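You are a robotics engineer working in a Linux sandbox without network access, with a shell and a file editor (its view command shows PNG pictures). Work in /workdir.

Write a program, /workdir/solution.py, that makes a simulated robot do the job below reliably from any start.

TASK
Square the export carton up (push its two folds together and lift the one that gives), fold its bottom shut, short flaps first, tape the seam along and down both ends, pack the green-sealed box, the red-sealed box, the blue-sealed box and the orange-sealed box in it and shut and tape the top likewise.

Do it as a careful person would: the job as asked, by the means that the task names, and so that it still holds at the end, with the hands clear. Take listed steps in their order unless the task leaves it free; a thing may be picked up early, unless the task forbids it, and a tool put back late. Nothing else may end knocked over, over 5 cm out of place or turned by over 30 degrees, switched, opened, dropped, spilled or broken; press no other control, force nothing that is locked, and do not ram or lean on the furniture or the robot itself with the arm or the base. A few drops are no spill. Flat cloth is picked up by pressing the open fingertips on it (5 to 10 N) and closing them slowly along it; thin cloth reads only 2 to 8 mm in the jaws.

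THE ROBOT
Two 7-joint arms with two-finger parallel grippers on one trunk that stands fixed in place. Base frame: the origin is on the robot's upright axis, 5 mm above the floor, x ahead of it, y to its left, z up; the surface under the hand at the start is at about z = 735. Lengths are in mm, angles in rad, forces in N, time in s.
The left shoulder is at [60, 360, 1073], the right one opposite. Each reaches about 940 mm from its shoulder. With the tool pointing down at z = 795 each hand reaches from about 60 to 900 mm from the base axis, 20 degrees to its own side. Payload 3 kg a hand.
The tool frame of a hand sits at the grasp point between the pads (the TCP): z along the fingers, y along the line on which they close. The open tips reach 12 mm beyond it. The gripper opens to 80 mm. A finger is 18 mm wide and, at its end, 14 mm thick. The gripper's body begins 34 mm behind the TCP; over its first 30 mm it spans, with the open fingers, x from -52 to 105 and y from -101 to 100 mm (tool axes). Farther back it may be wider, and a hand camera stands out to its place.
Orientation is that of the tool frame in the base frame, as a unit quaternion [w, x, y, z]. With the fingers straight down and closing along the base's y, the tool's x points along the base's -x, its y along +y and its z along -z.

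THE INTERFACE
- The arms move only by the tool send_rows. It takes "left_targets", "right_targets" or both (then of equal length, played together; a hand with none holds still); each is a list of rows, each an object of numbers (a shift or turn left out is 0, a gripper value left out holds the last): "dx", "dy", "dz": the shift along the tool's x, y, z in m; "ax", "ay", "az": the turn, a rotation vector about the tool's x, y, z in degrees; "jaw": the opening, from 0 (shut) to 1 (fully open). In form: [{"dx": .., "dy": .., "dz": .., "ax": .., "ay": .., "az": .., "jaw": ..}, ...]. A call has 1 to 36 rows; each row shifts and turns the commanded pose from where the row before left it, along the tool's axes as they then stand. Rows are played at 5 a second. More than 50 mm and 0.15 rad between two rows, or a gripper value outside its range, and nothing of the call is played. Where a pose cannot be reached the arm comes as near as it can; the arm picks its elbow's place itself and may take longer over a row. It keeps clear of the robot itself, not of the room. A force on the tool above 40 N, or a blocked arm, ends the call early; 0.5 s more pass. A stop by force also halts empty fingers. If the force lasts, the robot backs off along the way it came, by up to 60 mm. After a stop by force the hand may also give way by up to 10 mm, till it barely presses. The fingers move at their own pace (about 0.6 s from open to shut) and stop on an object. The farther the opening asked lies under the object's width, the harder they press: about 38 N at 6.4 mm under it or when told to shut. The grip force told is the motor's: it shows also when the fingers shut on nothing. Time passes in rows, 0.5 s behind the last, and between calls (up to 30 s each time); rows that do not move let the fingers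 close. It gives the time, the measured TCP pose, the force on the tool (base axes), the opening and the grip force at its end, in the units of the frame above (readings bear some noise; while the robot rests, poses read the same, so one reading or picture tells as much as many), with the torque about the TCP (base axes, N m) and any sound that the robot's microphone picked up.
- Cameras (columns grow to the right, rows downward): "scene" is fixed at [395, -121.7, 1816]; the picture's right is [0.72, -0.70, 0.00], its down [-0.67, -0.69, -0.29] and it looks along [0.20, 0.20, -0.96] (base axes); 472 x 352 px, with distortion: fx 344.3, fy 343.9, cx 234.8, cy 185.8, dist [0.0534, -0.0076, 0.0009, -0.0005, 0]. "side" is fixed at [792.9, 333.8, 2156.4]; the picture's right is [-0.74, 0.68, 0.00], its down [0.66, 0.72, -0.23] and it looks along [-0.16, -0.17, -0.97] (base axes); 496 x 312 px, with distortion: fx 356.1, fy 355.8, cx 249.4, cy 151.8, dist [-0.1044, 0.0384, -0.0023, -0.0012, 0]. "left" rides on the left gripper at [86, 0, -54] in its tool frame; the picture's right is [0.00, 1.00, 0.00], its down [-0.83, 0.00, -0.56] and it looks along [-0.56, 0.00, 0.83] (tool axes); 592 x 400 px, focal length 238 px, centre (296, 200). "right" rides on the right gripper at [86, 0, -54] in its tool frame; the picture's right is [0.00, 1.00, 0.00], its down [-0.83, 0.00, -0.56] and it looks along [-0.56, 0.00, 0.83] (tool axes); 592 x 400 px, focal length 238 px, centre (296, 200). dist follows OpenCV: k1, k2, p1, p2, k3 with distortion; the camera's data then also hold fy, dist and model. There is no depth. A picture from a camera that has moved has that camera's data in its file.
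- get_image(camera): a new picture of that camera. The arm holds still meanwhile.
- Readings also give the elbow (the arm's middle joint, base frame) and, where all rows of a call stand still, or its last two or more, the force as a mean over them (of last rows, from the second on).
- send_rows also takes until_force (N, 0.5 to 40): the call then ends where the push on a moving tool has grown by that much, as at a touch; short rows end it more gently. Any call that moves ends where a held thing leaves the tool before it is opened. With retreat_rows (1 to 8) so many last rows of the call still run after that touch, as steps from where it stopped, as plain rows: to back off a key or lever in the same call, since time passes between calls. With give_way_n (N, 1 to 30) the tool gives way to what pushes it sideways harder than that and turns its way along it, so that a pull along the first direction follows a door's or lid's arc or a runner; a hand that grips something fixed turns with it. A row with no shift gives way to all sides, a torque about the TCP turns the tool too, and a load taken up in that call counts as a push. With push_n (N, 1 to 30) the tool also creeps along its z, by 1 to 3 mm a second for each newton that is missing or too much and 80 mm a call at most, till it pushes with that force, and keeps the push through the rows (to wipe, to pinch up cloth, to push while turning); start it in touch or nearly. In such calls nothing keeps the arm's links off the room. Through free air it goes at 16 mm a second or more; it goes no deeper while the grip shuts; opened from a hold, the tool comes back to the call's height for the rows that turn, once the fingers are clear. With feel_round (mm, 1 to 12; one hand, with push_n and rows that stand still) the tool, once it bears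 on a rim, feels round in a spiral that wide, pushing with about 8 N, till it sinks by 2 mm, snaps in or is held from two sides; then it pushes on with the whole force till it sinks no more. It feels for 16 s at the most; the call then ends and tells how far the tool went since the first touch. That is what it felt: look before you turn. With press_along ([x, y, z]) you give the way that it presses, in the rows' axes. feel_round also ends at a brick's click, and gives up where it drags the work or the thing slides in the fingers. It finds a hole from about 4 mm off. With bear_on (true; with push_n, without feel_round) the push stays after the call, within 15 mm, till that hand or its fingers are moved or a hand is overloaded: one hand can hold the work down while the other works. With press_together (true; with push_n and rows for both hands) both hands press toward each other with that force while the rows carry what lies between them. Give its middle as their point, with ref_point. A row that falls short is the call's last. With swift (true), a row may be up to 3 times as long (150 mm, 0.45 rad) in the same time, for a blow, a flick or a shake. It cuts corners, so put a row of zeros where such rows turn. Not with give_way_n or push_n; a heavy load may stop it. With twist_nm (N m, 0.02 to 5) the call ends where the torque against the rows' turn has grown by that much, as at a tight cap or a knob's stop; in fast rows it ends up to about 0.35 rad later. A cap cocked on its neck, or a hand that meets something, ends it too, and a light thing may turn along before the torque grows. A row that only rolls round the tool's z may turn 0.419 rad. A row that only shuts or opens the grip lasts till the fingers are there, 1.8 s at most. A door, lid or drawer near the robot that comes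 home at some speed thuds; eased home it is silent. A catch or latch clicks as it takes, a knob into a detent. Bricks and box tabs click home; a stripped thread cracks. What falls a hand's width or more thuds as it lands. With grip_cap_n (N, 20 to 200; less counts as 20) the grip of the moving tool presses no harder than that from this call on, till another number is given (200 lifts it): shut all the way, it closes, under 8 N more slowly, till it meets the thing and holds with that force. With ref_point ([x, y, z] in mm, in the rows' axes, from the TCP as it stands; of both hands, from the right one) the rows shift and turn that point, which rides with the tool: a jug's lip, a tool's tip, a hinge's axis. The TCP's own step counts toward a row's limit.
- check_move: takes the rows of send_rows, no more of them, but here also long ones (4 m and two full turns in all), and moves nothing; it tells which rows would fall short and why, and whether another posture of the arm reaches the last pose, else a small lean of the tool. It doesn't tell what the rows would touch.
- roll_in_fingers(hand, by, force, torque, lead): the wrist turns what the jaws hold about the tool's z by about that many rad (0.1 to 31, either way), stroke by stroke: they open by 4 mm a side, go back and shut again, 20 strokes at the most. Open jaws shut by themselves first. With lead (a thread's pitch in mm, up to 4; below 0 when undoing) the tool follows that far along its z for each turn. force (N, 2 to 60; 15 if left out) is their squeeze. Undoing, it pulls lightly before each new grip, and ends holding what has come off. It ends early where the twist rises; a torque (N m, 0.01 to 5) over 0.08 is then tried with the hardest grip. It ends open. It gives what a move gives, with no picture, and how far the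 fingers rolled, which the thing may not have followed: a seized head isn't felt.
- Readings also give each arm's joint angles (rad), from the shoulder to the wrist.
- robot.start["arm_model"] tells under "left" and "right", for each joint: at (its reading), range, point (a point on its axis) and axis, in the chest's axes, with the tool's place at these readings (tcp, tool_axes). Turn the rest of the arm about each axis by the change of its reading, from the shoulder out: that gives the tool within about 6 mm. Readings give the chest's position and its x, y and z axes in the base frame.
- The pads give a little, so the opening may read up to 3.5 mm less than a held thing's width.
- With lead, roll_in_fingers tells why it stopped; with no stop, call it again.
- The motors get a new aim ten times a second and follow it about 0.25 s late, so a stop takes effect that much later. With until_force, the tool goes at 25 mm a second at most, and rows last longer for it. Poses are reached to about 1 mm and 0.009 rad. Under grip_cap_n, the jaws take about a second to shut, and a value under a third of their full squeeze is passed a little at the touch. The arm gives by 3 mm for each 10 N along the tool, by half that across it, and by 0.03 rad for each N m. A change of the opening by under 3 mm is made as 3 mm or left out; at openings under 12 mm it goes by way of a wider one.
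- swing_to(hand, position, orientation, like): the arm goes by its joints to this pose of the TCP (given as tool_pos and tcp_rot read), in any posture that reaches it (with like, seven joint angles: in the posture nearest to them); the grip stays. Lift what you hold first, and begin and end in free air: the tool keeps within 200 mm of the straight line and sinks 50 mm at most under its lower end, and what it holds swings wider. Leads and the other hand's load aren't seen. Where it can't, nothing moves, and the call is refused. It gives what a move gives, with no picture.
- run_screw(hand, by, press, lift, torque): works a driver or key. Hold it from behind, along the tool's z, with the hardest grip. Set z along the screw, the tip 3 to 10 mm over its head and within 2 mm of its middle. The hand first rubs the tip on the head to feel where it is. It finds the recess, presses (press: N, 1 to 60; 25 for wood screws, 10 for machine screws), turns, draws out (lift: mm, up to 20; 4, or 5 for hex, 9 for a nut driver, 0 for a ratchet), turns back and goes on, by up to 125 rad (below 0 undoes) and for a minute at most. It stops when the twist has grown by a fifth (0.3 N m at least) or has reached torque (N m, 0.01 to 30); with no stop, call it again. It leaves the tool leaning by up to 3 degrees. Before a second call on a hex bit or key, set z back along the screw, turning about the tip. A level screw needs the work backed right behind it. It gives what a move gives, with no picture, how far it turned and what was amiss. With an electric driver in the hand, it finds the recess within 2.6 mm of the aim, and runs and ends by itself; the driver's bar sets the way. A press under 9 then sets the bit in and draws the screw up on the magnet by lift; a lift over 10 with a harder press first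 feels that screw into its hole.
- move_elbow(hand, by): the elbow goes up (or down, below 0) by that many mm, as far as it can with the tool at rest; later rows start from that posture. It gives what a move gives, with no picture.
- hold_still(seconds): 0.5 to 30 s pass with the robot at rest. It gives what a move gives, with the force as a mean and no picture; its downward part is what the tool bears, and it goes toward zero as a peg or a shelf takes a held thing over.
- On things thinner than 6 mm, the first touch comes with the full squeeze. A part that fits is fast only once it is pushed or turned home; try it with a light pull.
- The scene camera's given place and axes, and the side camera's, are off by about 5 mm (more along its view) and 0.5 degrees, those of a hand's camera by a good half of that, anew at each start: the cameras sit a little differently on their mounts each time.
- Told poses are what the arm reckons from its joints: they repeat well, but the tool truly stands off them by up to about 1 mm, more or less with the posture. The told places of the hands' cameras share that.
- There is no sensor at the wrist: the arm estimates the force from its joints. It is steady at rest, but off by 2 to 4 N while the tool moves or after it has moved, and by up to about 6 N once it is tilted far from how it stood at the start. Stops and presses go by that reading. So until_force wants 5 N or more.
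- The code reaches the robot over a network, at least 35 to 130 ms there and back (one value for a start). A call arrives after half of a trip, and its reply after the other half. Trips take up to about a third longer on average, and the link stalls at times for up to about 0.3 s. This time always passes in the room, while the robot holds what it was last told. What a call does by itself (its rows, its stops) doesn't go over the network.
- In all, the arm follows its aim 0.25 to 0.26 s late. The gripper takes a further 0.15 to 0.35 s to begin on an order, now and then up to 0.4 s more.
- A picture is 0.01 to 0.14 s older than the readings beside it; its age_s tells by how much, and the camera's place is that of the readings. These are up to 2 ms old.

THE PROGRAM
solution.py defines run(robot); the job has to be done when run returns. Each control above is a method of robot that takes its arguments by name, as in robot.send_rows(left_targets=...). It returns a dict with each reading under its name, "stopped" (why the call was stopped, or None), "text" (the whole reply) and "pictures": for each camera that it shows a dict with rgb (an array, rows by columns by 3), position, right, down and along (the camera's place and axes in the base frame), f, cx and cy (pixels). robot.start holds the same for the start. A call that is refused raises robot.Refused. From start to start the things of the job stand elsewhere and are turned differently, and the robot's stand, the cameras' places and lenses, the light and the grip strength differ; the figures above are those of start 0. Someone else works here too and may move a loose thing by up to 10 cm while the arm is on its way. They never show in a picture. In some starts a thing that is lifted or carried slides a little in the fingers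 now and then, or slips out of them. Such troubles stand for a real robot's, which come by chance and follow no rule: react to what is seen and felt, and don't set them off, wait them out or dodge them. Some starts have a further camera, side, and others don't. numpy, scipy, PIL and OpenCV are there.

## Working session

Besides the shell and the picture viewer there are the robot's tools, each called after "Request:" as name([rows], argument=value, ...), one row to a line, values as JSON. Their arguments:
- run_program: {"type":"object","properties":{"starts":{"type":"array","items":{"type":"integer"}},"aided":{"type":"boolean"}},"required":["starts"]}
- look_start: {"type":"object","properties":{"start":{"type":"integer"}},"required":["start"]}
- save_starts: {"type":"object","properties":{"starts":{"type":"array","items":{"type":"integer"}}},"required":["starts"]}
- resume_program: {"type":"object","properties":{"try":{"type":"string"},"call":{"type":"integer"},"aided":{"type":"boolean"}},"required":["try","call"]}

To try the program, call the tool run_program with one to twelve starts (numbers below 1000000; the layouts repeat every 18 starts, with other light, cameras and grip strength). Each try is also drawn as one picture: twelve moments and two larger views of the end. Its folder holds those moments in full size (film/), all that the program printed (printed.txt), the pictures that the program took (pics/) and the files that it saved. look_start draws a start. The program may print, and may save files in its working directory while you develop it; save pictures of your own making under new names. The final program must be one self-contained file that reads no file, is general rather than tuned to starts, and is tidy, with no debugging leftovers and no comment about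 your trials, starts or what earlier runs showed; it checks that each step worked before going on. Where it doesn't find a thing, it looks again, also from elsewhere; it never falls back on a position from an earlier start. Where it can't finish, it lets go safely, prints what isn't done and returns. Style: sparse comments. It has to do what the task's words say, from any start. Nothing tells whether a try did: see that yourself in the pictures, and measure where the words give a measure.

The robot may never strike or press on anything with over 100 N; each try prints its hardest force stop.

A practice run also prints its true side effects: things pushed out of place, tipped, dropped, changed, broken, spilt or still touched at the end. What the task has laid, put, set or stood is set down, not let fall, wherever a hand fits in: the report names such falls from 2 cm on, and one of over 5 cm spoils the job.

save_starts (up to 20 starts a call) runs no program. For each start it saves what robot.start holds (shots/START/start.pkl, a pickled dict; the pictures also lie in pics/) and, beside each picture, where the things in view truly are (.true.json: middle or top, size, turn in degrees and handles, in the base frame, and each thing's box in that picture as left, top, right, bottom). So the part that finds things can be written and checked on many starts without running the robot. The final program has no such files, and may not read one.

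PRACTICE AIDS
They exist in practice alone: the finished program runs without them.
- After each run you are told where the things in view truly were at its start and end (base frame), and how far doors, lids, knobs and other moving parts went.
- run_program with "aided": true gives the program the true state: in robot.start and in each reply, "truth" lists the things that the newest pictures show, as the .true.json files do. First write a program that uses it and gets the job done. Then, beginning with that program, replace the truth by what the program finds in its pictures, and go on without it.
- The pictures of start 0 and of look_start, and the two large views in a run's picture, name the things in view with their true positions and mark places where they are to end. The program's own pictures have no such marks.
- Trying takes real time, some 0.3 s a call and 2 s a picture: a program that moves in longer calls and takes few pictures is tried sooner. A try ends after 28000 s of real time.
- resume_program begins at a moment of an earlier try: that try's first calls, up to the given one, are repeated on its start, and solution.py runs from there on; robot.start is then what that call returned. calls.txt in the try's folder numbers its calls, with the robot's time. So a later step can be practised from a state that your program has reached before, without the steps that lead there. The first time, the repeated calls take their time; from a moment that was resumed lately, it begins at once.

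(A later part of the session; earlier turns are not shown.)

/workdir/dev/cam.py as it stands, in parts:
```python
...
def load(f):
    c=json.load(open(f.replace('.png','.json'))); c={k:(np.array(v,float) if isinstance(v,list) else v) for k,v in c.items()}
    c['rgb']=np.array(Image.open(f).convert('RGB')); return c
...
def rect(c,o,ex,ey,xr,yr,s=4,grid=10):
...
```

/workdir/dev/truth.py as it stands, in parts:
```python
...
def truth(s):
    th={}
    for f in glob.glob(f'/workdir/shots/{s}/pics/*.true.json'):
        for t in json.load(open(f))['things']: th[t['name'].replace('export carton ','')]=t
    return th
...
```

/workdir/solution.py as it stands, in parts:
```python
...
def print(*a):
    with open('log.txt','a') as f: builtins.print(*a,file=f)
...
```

View /workdir/v/a.png

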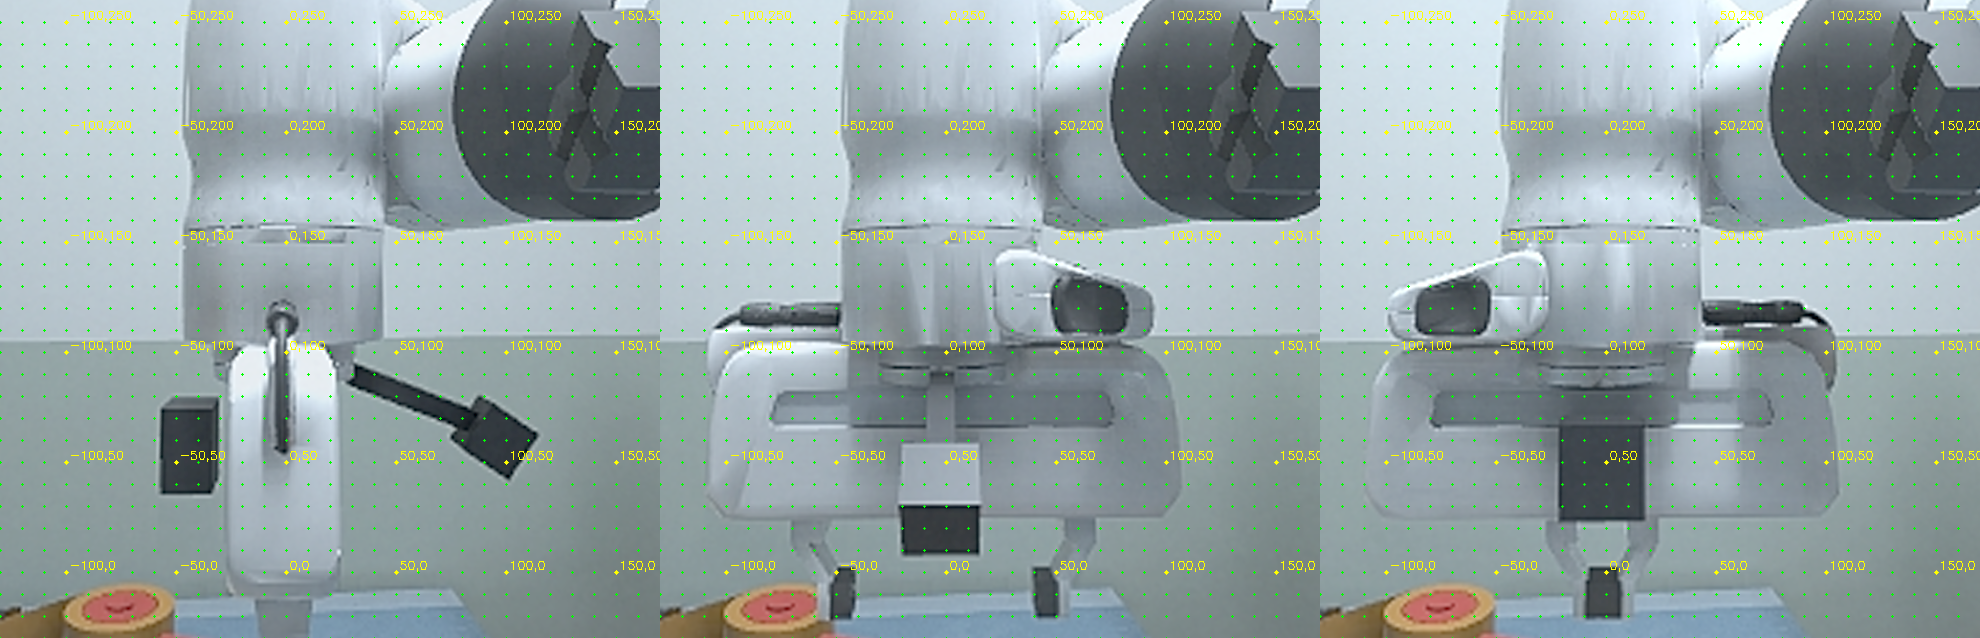

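View /workdir/v/b.png

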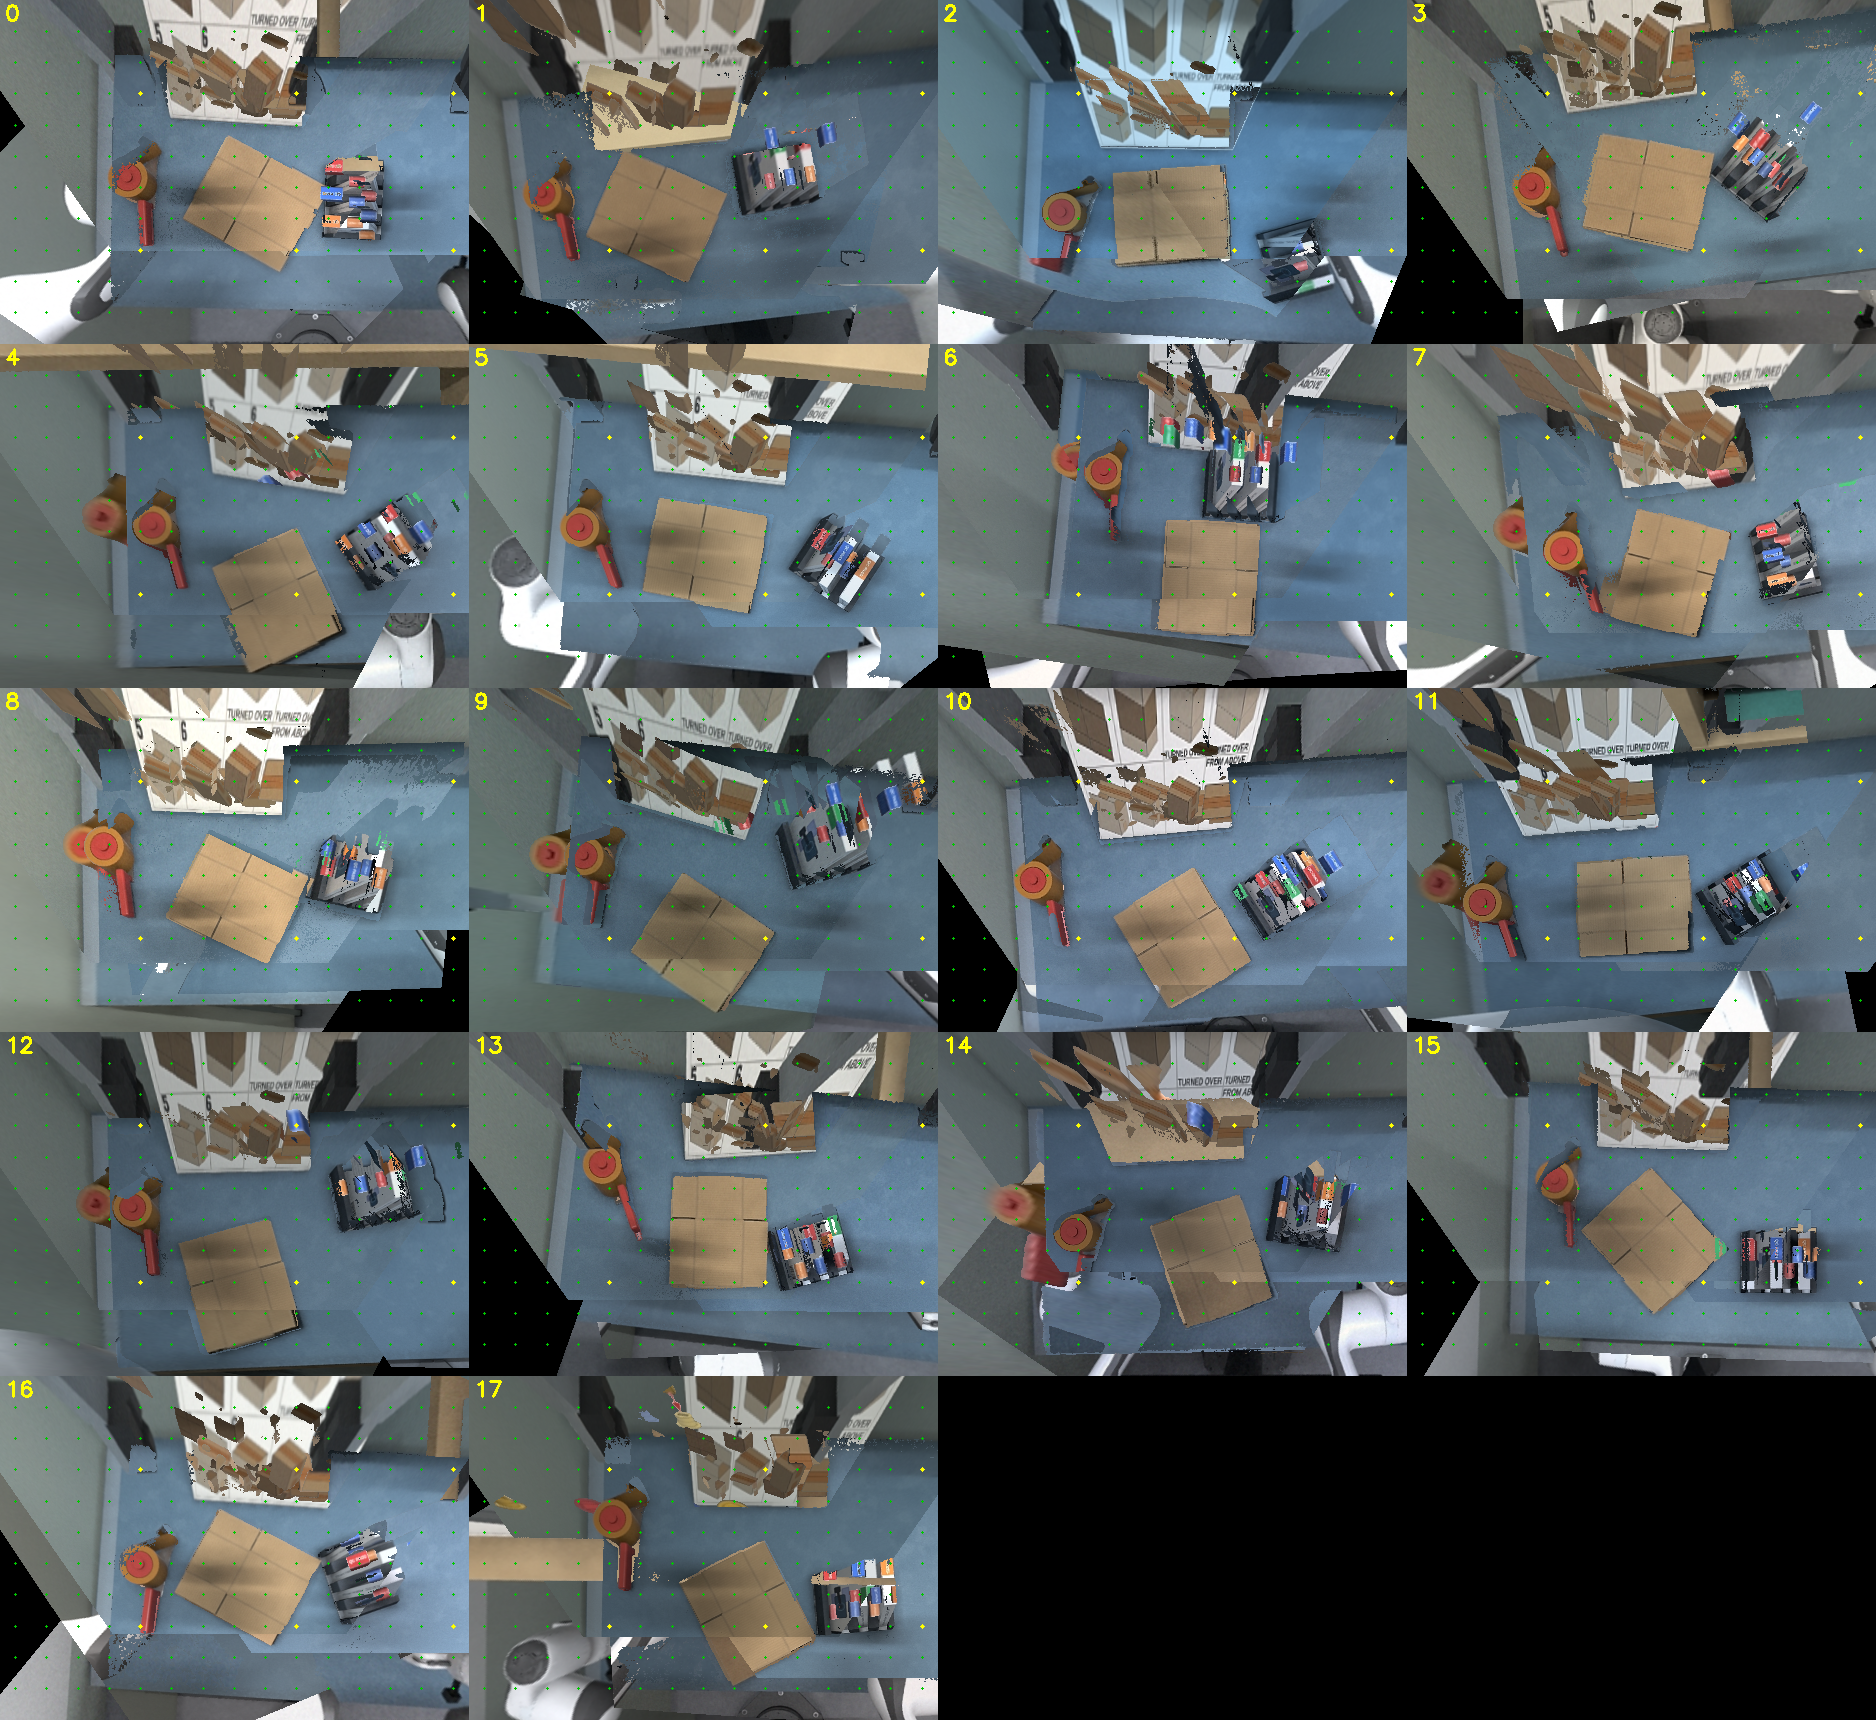

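```bash
cd /workdir && ls && cat dev/lib0.py && cat dev/cam.py dev/truth.py && cat mont.py crop.py last.sh
```

```text
crop.py
dev
last.sh
mont.py
pics
runs
shots
solution.py
start0
v
import numpy as np, cv2, json, pickle
from scipy.spatial.transform import Rotation as Rot
np.set_printoptions(precision=1,suppress=True,linewidth=200)
A=lambda *v: np.array(v,float)
def unit(v):
    v=np.asarray(v,float); return v/np.linalg.norm(v)
def rot(axis,deg): return Rot.from_rotvec(unit(axis)*np.radians(deg)).as_matrix()
X,Y,Z=np.eye(3)
DOWN=np.diag([-1.,1,-1])
def quat(q): return Rot.from_quat([q[1],q[2],q[3],q[0]]).as_matrix()
def frame(z,x=None,y=None):
    z=unit(z)
    if x is not None:
        x=unit(x-z*(z@x)); y=np.cross(z,x)
    else:
        y=unit(y-z*(z@y)); x=np.cross(y,z)
    return np.c_[x,y,z]
class Bot:
    def __init__(s,robot):
        s.r=robot; s.last=robot.start; s.cmd={}; s.jaw={}
        s.sync()
    def pose(s,h): return np.array(s.last[h+'_tool_pos'],float),quat(s.last[h+'_tcp_rot'])
    def force(s,h): return np.array(s.last[h+'_force'],float)
    def sync(s):
        for h in('left','right'): s.cmd[h]=s.pose(h)
    def rows(s,h,poses):
        p,R=s.cmd[h]; out=[]
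        for w in poses:
            d=R.T@(w[0]-p)/1000; a=np.degrees(Rot.from_matrix(R.T@w[1]).as_rotvec())
            r=dict(dx=d[0],dy=d[1],dz=d[2],ax=a[0],ay=a[1],az=a[2])
            if len(w)>2 and w[2] is not None: r['jaw']=w[2]/80
            out.append({k:float(v) for k,v in r.items()}); p,R=w[0],w[1]
        return out
    def move(s,left=None,right=None,step=35,turn=7,say=True,**kw):
        ways={h:(w if isinstance(w,list) else [w]) for h,w in(('left',left),('right',right)) if w is not None}
        n=max(len(w) for w in ways.values())
        cur={h:s.cmd[h] for h in ways}; path={h:[] for h in ways}
        for i in range(n):
            tg={}
            k=1
            for h,w in ways.items():
                t=w[min(i,len(w)-1)]
                p=cur[h][0] if t[0] is None else np.asarray(t[0],float); R=cur[h][1] if t[1] is None else t[1]
                rv=Rot.from_matrix(cur[h][1].T@R).as_rotvec()
                tg[h]=(p,R,rv,t[2] if len(t)>2 else None)
                k=max(k,int(np.ceil(np.linalg.norm(p-cur[h][0])/step-1e-6)),int(np.ceil(np.degrees(np.linalg.norm(rv))/turn-1e-6)))
            for h,(p,R,rv,j) in tg.items():
                for m in range(1,k+1):
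                    path[h].append((cur[h][0]+(p-cur[h][0])*m/k,cur[h][1]@Rot.from_rotvec(rv*m/k).as_matrix(),j))
                cur[h]=(p,R)
        N=len(next(iter(path.values())))
        for i in range(0,N,36):
            a={h+'_targets':s.rows(h,path[h][i:i+36]) for h in path}
            s.last=s.r.send_rows(**a,**kw)
            for h in path: s.cmd[h]=path[h][min(i+36,N)-1][:2]
            if say:
                print('t',s.last['time_s'],' | '.join(f"{h[0]} p{s.pose(h)[0]} e{s.pose(h)[0]-s.cmd[h][0]} r{np.degrees(Rot.from_matrix(s.pose(h)[1]@s.cmd[h][1].T).as_rotvec())} F{s.force(h)} w{s.last[h+'_gripper_width']}" for h in path),(s.last['stopped'] or '')[:90])
            if s.last['stopped']:
                s.sync(); break
        return s.last
CAM=A(86,0,-54); CAL=unit(A(-.56,0,.83))
def view(target,direction,dist,xhint):
    d=unit(direction); 
    y=unit(np.cross(d,xhint)); R=frame(d,y=y)@rot(Y,np.degrees(np.arcsin(.56)))
    return (np.asarray(target)-d*dist-R@CAM,R)
def T(r): return {t['name'].replace('export carton ',''):t for t in r.get('truth',[])}
def show(r,tag=''):
    t=T(r)
    print('   ',tag,' '.join(f"{''.join(w[0] for w in n.split())}={v['now']:.0f}" for n,v in sorted(t.items()) if 'now' in v),'|',t.get('inside',{}).get('top'),t.get('inside',{}).get('yaw'),'| gun',*[t.get('red tape gun',{}).get(k) for k in('centre','yaw','tilt')],[l for l in r['text'].split('\n') if 'sound' in l or 'heard' in l] or '')
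sind=lambda a:np.sin(np.radians(a)); cosd=lambda a:np.cos(np.radians(a))
def extra(r):
    ks=('time_s','left','right','chest','stops so')
    return [l for l in r['text'].split('\n') if not l.startswith(ks)]
ROLLER=A(141.5,-50.5,0); GRIP=A(-40,-17.5,0)
def gunpose(p,s,beta,tilt=20):
    xg=-(s*cosd(beta)+Z*sind(beta)); zg=np.cross(Z,s); G=np.c_[xg,np.cross(zg,xg),zg]
    return (p+G@(GRIP-ROLLER),G@frame(A(sind(tilt),0,-cosd(tilt)),x=-X))
import builtins
def print(*a):
    with open('log.txt','a') as f: builtins.print(*a,file=f)
import numpy as np, json, cv2
from PIL import Image
def load(f):
    c=json.load(open(f.replace('.png','.json'))); c={k:(np.array(v,float) if isinstance(v,list) else v) for k,v in c.items()}
    c['rgb']=np.array(Image.open(f).convert('RGB')); return c
def proj(c,P):
    d=np.asarray(P,float)-c['position']; z=d@c['along']; x=d@c['right']/z; y=d@c['down']/z
    if 'dist' in c:
        k1,k2,p1,p2,k3=c['dist']; r=x*x+y*y; g=1+k1*r+k2*r*r+k3*r**3
        x,y=x*g+2*p1*x*y+p2*(r+2*x*x),y*g+p1*(r+2*y*y)+2*p2*x*y
    return np.stack([c['f']*x+c['cx'],c.get('fy',c['f'])*y+c['cy']],-1)
def rect(c,o,ex,ey,xr,yr,s=4,grid=10):
    xs=np.arange(xr[0],xr[1],1/s); ys=np.arange(yr[1],yr[0],-1/s)
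    P=np.asarray(o)+xs[None,:,None]*np.asarray(ex)+ys[:,None,None]*np.asarray(ey)
    m=(proj(c,P)-.5).astype(np.float32)
    im=cv2.remap(c['rgb'],m[...,0],m[...,1],cv2.INTER_CUBIC); im=(255*(im/255.)**.7).astype(np.uint8)
    if grid:
        for x in range(int(np.ceil(xr[0]/grid))*grid,int(xr[1]),grid):
            for y in range(int(np.ceil(yr[0]/grid))*grid,int(yr[1]),grid):
                p=(int((x-xr[0])*s),int((yr[1]-y)*s)); big=x%(5*grid)==0 and y%(5*grid)==0
                cv2.circle(im,p,2 if big else 1,(255,255,0) if big else (0,255,0),-1)
                if big: cv2.putText(im,f'{x},{y}',(p[0]+3,p[1]-3),0,.4,(255,255,0))
    return im
def ray(c,uv):
    d=c['along']+(uv[0]-c['cx'])/c['f']*c['right']+(uv[1]-c['cy'])/c['f']*c['down']; return d/np.linalg.norm(d)
def tri(obs):
    M=np.zeros((3,3));b=np.zeros(3)
    for c,uv in obs:
        d=ray(c,uv); P=np.eye(3)-np.outer(d,d); M+=P; b+=P@c['position']
    return np.linalg.solve(M,b)
import json,glob,pickle
def truth(s):
    th={}
    for f in glob.glob(f'/workdir/shots/{s}/pics/*.true.json'):
        for t in json.load(open(f))['things']: th[t['name'].replace('export carton ','')]=t
    return th
def start(s): return pickle.load(open(f'/workdir/shots/{s}/start.pkl','rb'))
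import sys
from PIL import Image
def mont(files,out,cols=3,scale=1.0):
    ims=[Image.open(f).convert('RGB') for f in files]
    ims=[i.resize((int(i.width*scale),int(i.height*scale)),Image.LANCZOS) for i in ims]
    w=max(i.width for i in ims);h=max(i.height for i in ims)
    rows=(len(ims)+cols-1)//cols
    M=Image.new('RGB',(w*cols,h*rows))
    for k,i in enumerate(ims): M.paste(i,((k%cols)*w,(k//cols)*h))
    M.save(out)
if __name__=='__main__':
    mont(sys.argv[4:],sys.argv[1],int(sys.argv[2]),float(sys.argv[3]))
import sys
from PIL import Image
# crop.py out cols scale file:x0,y0,x1,y1 ...
out,cols,sc=sys.argv[1],int(sys.argv[2]),float(sys.argv[3])
ims=[]
for a in sys.argv[4:]:
    f,_,c=a.partition(':'); i=Image.open(f).convert('RGB')
    if c: i=i.crop(tuple(map(int,c.split(','))))
    ims.append(i.point(lambda v:255*(v/255)**.7).resize((int(i.width*sc),int(i.height*sc)),Image.LANCZOS))
w=max(i.width for i in ims);h=max(i.height for i in ims)
M=Image.new('RGB',(w*cols,h*((len(ims)+cols-1)//cols)))
for k,i in enumerate(ims): M.paste(i,((k%cols)*w,(k//cols)*h))
M.save(out)
D=$(ls -d /workdir/runs/* | sort -V | tail -1); echo $D
```

View /workdir/start0/pics/000_scene.png

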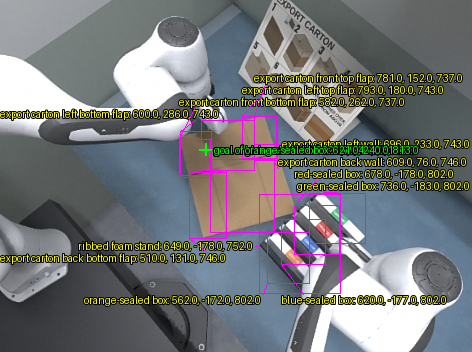

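```bash
cd /workdir && python3 -c "
import sys; sys.path.insert(0,'dev')
from truth import *
t=truth(5)
for k,v in t.items(): print(k,{a:b for a,b in v.items() if a not in('name','box')})
"; sed -n '/^def print/,$p' solution.py; ls runs; ls runs/008*; ls v
```

```text
green-sealed box {'centre': [642.0, -141.0, 806.0], 'size': [165.0, 25.0, 126.0], 'yaw': 147.0, 'tilt': 0, 'foot_top_z': [743.0, 869.0]}
inside {'top': [571.0, 281.0, 817.0], 'size': [198.0, 138.0], 'yaw': -101.0}
red-sealed box {'centre': [608.0, -188.0, 806.0], 'size': [165.0, 25.0, 126.0], 'yaw': 147.0, 'tilt': 0, 'foot_top_z': [743.0, 869.0]}
blue-sealed box {'centre': [578.0, -238.0, 806.0], 'size': [165.0, 25.0, 126.0], 'yaw': 147.0, 'tilt': 0, 'foot_top_z': [743.0, 869.0]}
orange-sealed box {'centre': [545.0, -285.0, 806.0], 'size': [165.0, 25.0, 126.0], 'yaw': 147.0, 'tilt': 0, 'foot_top_z': [743.0, 869.0]}
left wall {'centre': [645.0, 298.0, 747.0], 'moves': 'turns', 'axis': [-0.98, 0.18, 0.0], 'pivot': [631.0, 225.0, 748.0], 'now': 2.0, 'shut_open': [90.0, 0.0]}
left bottom flap {'centre': [537.0, 318.0, 747.0], 'handles': [[503.0, 300.0, 748.0]], 'moves': 'turns', 'axis': [-0.18, -0.98, 0.03], 'pivot': [575.0, 311.0, 747.0], 'now': 0.0, 'shut_open': [90.0, 0.0]}
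ribbed foam stand {'centre': [594.0, -214.0, 756.0], 'size': [190.0, 236.0, 34.0], 'yaw': 147.0, 'tilt': 0, 'foot_top_z': [739.0, 773.0]}
front bottom flap {'centre': [528.0, 289.0, 741.0], 'handles': [[505.0, 328.0, 741.0]], 'moves': 'turns', 'axis': [0.18, 0.98, 0.0], 'pivot': [565.0, 283.0, 741.0], 'now': 0.0, 'shut_open': [90.0, 0.0]}
back wall {'centre': [612.0, 121.0, 750.0], 'moves': 'turns', 'axis': [-0.98, 0.18, 0.0], 'pivot': [593.0, 18.0, 748.0], 'now': 178.0, 'shut_open': [90.0, 0.0]}
left top flap {'centre': [753.0, 278.0, 747.0], 'handles': [[783.0, 273.0, 747.0]], 'moves': 'turns', 'axis': [0.18, 0.98, -0.03], 'pivot': [716.0, 285.0, 747.0], 'now': 0.0, 'shut_open': [90.0, 0.0]}
back bottom flap {'centre': [500.0, 142.0, 750.0], 'handles': [[465.0, 114.0, 750.0]], 'moves': 'turns', 'axis': [-0.18, -0.98, 0.0], 'pivot': [538.0, 135.0, 750.0], 'now': 0.0, 'shut_open': [90.0, 0.0]}
front top flap {'centre': [752.0, 248.0, 741.0], 'handles': [[781.0, 242.0, 741.0]], 'moves': 'turns', 'axis': [-0.18, -0.98, 0.0], 'pivot': [714.0, 255.0, 741.0], 'now': 0.0, 'shut_open': [90.0, 0.0]}
right wall {'centre': [607.0, 92.0, 743.0], 'moves': 'turns', 'axis': [-0.98, 0.18, 0.0], 'pivot': [621.0, 165.0, 742.0], 'now': 2.0, 'shut_open': [90.0, 0.0]}
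right bottom flap {'centre': [499.0, 112.0, 743.0], 'handles': [[474.0, 141.0, 743.0]], 'moves': 'turns', 'axis': [0.18, 0.98, -0.03], 'pivot': [536.0, 105.0, 743.0], 'now': -0.0, 'shut_open': [90.0, 0.0]}
back top flap {'centre': [724.0, 101.0, 750.0], 'handles': [[753.0, 95.0, 750.0]], 'moves': 'turns', 'axis': [0.18, 0.98, 0.0], 'pivot': [687.0, 108.0, 750.0], 'now': 0.0, 'shut_open': [90.0, 0.0]}
def print(*a):
    with open('log.txt','a') as f: builtins.print(*a,file=f)
def run(robot):
    b=Bot(robot); p=A(520,150,980)
    b.move(left=(p,DOWN,80),right=view(p+80*Z,A(0,1,-.15),330,Z*-1))
    robot.get_image(camera='right'); print(b.pose('left'),b.last['left_joint angles'])
    for a in(90,-90):
        b.move(left=[(p,DOWN),(p,rot(Z,a)@DOWN,80 if a>0 else 0)]); robot.get_image(camera='right');print(b.pose('left'),b.last['left_joint angles'])
002_start0
003_start5
004_start5
005_start5
006_start5
007_start5
008_start5
009_start5
010_start5
011_start5
012_start5
calls.txt
film
film.png
pics
printed.txt
solution.py
a.png
b.png
```

```bash
cd /workdir && for r in runs/*; do echo $r: $(ls $r/pics | grep png | tr '\n' ' '); done; cat runs/007_start5/log.txt | tail -50; sed -n '/^def run/,$p' runs/007_start5/solution.py; cat start0/pics/000_scene.json; cat shots/0/pics/000_scene.true.json | head -c 1500
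```

```text
runs/002_start0: 000_left.png 000_right.png 000_scene.png 000_side.png 002_left.png 006_left.png 008_left.png 011_left.png 013_left.png 015_left.png 018_left.png 020_left.png 024_left.png 027_left.png 029_left.png
runs/003_start5: 000_left.png 000_right.png 000_scene.png 000_side.png 014_left.png 015_right.png 016_scene.png 024_left.png 025_right.png 026_scene.png
runs/004_start5: 000_left.png 000_right.png 000_scene.png 000_side.png 014_left.png 015_right.png 016_scene.png 022_left.png 023_right.png 024_scene.png 036_left.png 037_right.png 038_scene.png
runs/005_start5: 000_left.png 000_right.png 000_scene.png 000_side.png 051_left.png 052_right.png
runs/006_start5: 000_left.png 000_right.png 000_scene.png 000_side.png 066_left.png 067_right.png
runs/007_start5: 000_left.png 000_right.png 000_scene.png 000_side.png
runs/008_start5: 000_left.png 000_right.png 000_scene.png 000_side.png 017_left.png 018_right.png 019_scene.png 032_left.png 033_right.png 034_scene.png
runs/009_start5: 000_left.png 000_right.png 000_scene.png 000_side.png 002_left.png 009_left.png 014_right.png 015_scene.png 016_left.png 019_right.png 020_left.png 024_right.png 025_left.png 030_right.png 031_left.png
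runs/010_start5: 024_right.png 035_right.png
runs/011_start5: 029_right.png 041_right.png
runs/012_start5: 000_left.png 000_right.png 000_scene.png 000_side.png 002_right.png 005_right.png 008_right.png
def run(robot):
    b=Bot(robot)
    def geo():
        t=T(b.last)
        w=-unit(A(*t['left wall']['axis'])); p=A(*t['left wall']['pivot']); q=A(*t['back wall']['pivot'])
        u=unit((q-p)*A(1,1,0)); a=p-149.5*u; a[2]=z0; q[2]=z0
        return a,q,u,np.cross(Z,u)
    z0=739.3
    def mv(**k):
        b.move(say=False,**k)
    def go(L,R):
        mv(left=L,right=R,step=15); b.sync(); mv(left=L,right=R)
    first=1
    for tl,hl,tr,hr in((7,3,20,9),(5,1.5,20,9),(7,3,20,7),(7,3,20,11),(7,5,20,9),(7,3,-10,3),(0,1,20,9),(7,3,0,9),(7,5,20,11),(5,1.5,20,11),(7,3,20,10)):
        a,B,u,w=geo()
        RL=frame(-Z*np.cos(np.radians(tl))+u*np.sin(np.radians(tl)),x=u); RR=frame(-Z*np.cos(np.radians(tr))-u*np.sin(np.radians(tr)),x=-u)
        eL=RL@A(9,0,12); eR=RR@A(9,0,12)
        if first: mv(left=(a-30*u+150*Z,RL,80),right=(B+20*u+220*Z,RR,80)); first=0
        go((a-5*u+20*Z-eL,RL),(B+5*u+20*Z-eR,RR))
        go((a-3*u+hl*Z-eL,RL),(B+3*u+hr*Z-eR,RR))
        out=[]
        cl,cr=hl,hr
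        for d,up in((6,0),(12,0),(17,0),(17,3),(17,6),(17,10),(17.5,15)):
            mv(left=(a+d*u+cl*Z-eL,RL),right=(B-d*u+(cr+up)*Z-eR,RR),step=2)
            t=T(b.last)
            ml,mr=[(b.pose(h)[0]+b.pose(h)[1]@A(9,0,12))[2]-z0 for h in('left','right')]
            if not up: cl+=(hl-ml)*.8-.5*(d<17); cr+=(hr-mr)*.8+.5*(d<17); info=(round(ml,1),round(mr,1),b.force('right'))
            out.append(t['left wall']['now'])
            if t['left wall']['now']>5 or b.last['stopped']: break
        print('case',tl,hl,tr,hr,*info,out,b.force('right'),b.last['stopped'] or '')
        if hr==10: break
        mv(right=(B-14*u+cr*Z-eR,RR),step=3)
        mv(left=(a-5*u+hl*Z-eL,RL),right=(B+5*u+hr*Z-eR,RR),step=3)
{"position": [395.0, -121.7, 1816.0], "right": [0.7158, -0.6984, 0.0], "down": [-0.6694, -0.686, -0.2852], "along": [0.1991, 0.2041, -0.9585], "f": 344.3, "cx": 234.8, "cy": 185.8, "fy": 343.9, "dist": [0.0534, -0.0076, 0.0009, -0.0005, 0], "model": "radial", "age_s": 0.102}{"time_s": 0.0, "things": [{"name": "green-sealed box", "centre": [736.0, -183.0, 802.0], "size": [165.0, 25.0, 126.0], "yaw": 87.0, "tilt": 0, "foot_top_z": [739.0, 865.0], "box": [309, 193, 365, 243]}, {"name": "export carton inside", "top": [621.0, 240.0, 813.0], "size": [198.0, 138.0], "yaw": -119.0}, {"name": "red-sealed box", "centre": [678.0, -178.0, 802.0], "size": [165.0, 25.0, 126.0], "yaw": 87.0, "tilt": 0, "foot_top_z": [739.0, 865.0], "box": [294, 205, 339, 254]}, {"name": "blue-sealed box", "centre": [620.0, -177.0, 802.0], "size": [165.0, 25.0, 126.0], "yaw": 87.0, "tilt": 0, "foot_top_z": [739.0, 865.0], "box": [281, 219, 325, 264]}, {"name": "orange-sealed box", "centre": [562.0, -172.0, 802.0], "size": [165.0, 25.0, 126.0], "yaw": 87.0, "tilt": 0, "foot_top_z": [739.0, 865.0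], "box": [267, 232, 309, 283]}, {"name": "export carton left bottom flap", "centre": [600.0, 286.0, 743.0], "handles": [[562.0, 280.0, 744.0]], "moves": "turns", "axis": [-0.48, -0.88, 0.03], "pivot": [633.0, 268.0, 743.0], "now": 0.0, "shut_open": [90.0, 0.0], "box": [180, 131, 211, 175]}, {"name": "export carton front bottom flap", "centre": [582.0, 262.0, 737.0], "handles": [[572.0, 306.0, 737.0]], "moves": "turns", "axis": [0.48, 0.88, 0.0], "pivot": [616.0, 243.0, 737.0], "now": 0.0, "shut_open": [90.0, 0.0], "box": [179, 139, 210, 177]}, {"name": "export carton left wall", "centre": [696.0, 233.0, 743.0], "moves": "turns", "axis": [-0.88, 0.48, 0.0], "pivot": [660.0, 168.0, 744.0],cat: runs/007_start5/log.txt: No such file or directory
```

```bash
cd /workdir && python3 mont.py v/a.png 3 0.8 runs/002_start0/pics/0{06,08,11,13,15,18}_left.png
```

```text
(no output)
```

View /workdir/v/a.png

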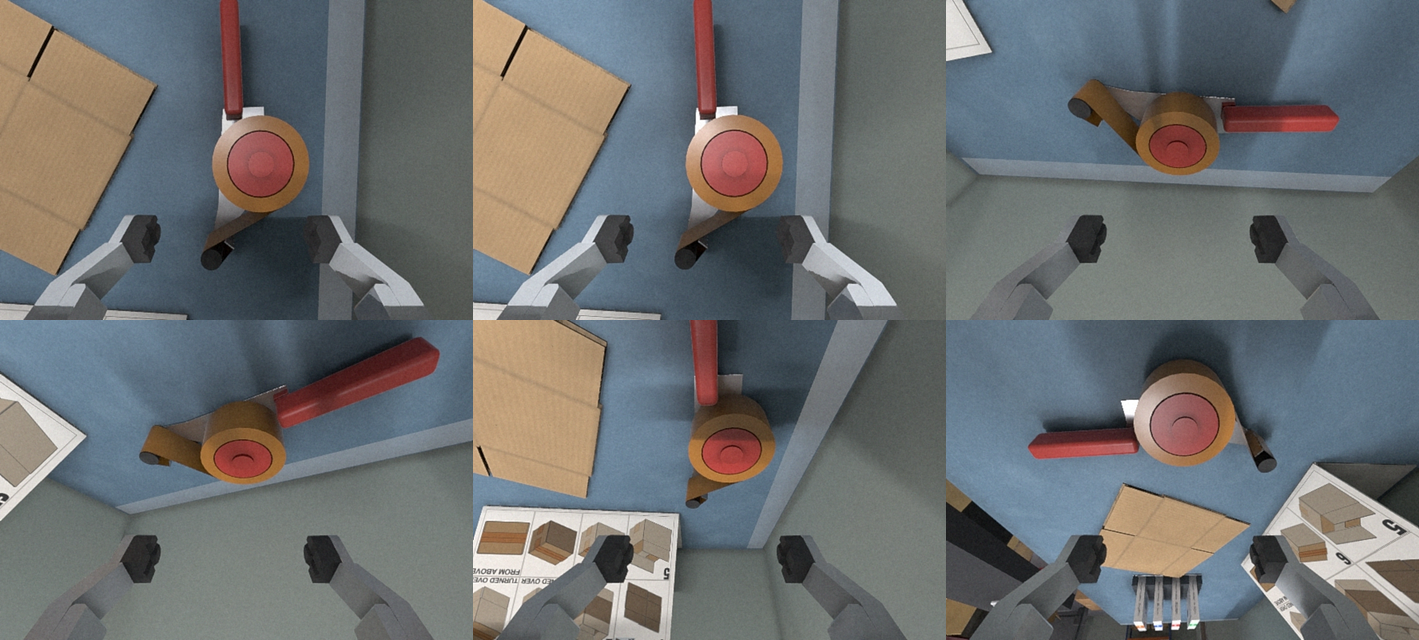

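```bash
cd /workdir && python3 mont.py v/a.png 2 1.3 runs/002_start0/pics/0{20,24,27,29}_left.png
```

```text
(no output)
```

View /workdir/v/a.png

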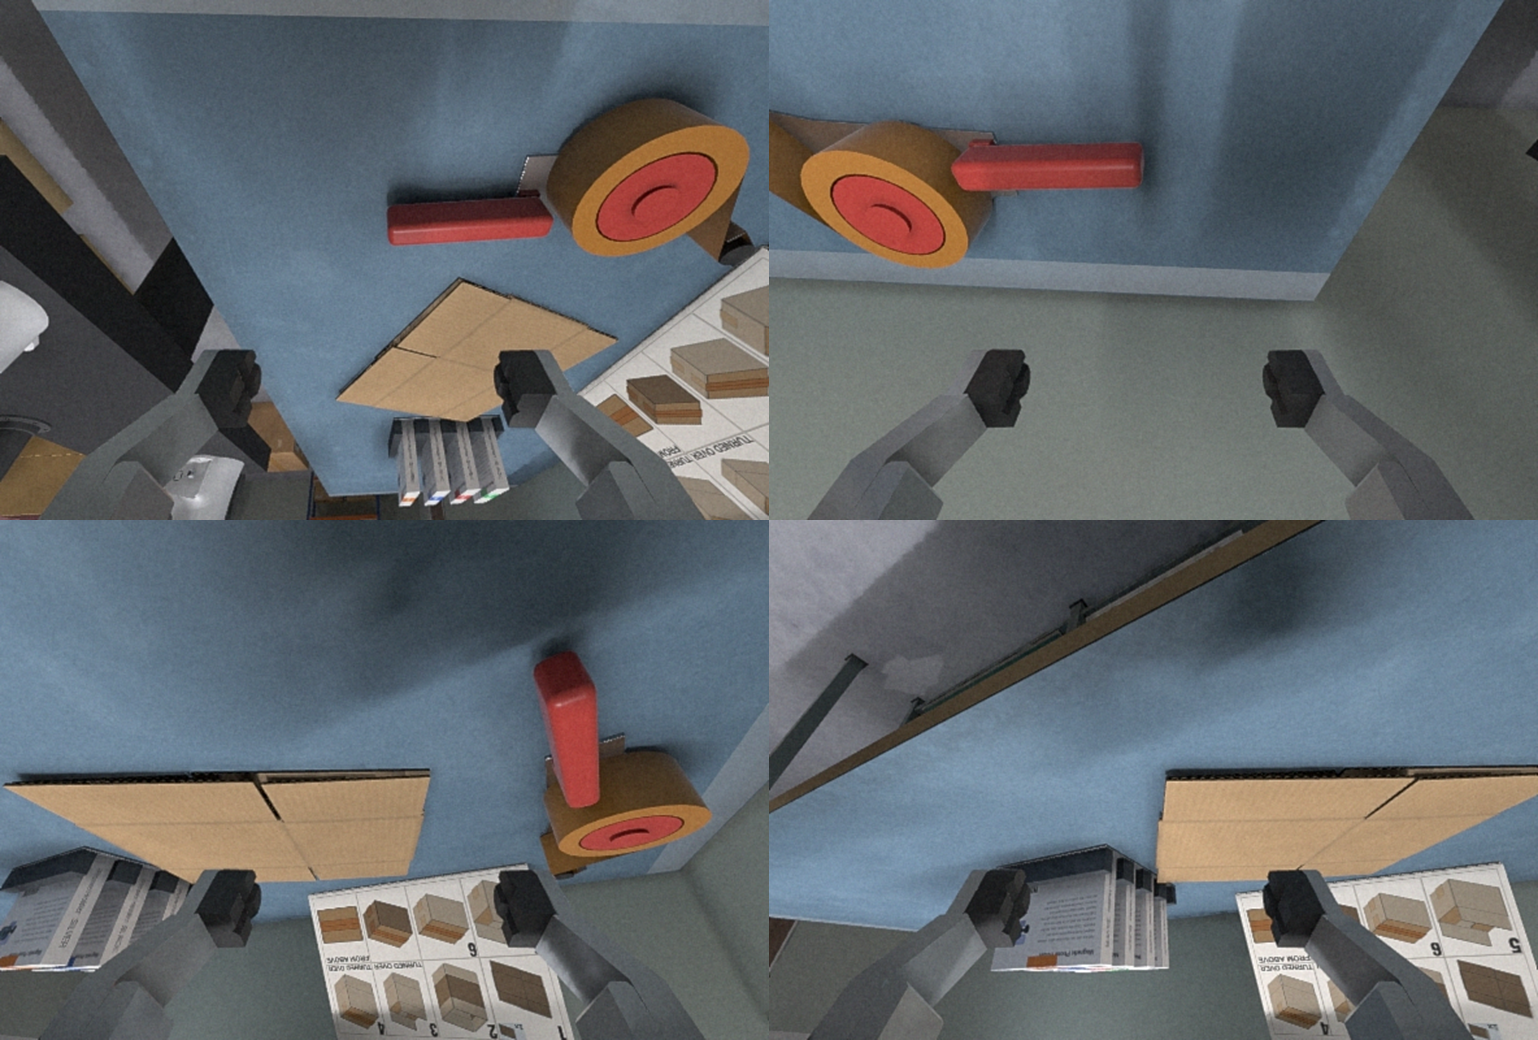

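```bash
cd /workdir && cat > dev/lay.py <<'E'
import sys; sys.path.insert(0,'/workdir/dev')
from truth import *; from cam import *
import numpy as np, cv2, glob
tiles=[]
for s in range(18):
    t=truth(s)
    z0=t['ribbed foam stand']['foot_top_z'][0] if 'ribbed foam stand' in t else 740
    best=None
    for n in('scene','side'):
        f=f'/workdir/shots/{s}/pics/000_{n}.png'
        try: c=load(f)
        except: continue
        if best is None or c['along'][2]<best['along'][2]: best=c
    sc=.25
    im=rect(best,[0,0,z0],[0,-1,0],[1,0,0],(-850,650),(150,1150),s=sc,grid=0).copy()
    P=lambda p:(int((850-p[1])*sc),int((1150-p[0])*sc))
    def box(c,sz,yaw,col):
        a=np.radians(yaw);u=np.array([np.cos(a),np.sin(a)]);w=np.array([-u[1],u[0]])
        cv2.polylines(im,[np.array([P(np.array(c[:2])+i*u*sz[0]/2+j*w*sz[1]/2) for i,j in((1,1),(1,-1),(-1,-1),(-1,1))])],True,col,1)
    for k,v in t.items():
        if 'size' in v and 'centre' in v: box(v['centre'],v['size'],v['yaw'],(255,0,255))
    v=t['inside'];a=np.radians(v['yaw']);u=np.array([np.cos(a),np.sin(a)])
    box(np.array(v['top'][:2])+u*75,(359,301),v['yaw'],(0,255,0)); cv2.circle(im,P(np.array(v['top'][:2])-u*105),3,(255,0,0),-1)
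    for y in(-360,360): cv2.circle(im,P((160,y)),4,(0,0,255),-1)
    cv2.drawMarker(im,P((500,0)),(255,255,0),0,8)
    cv2.putText(im,str(s),(3,18),0,.6,(255,255,0),2); tiles.append(im)
M=np.vstack([np.hstack(tiles[i:i+4]+[np.zeros_like(tiles[0])]*(4-len(tiles[i:i+4]))) for i in range(0,18,4)])
cv2.imwrite('/workdir/v/a.png',M[...,::-1])
E
python3 dev/lay.py
```

```text
(no output)
```

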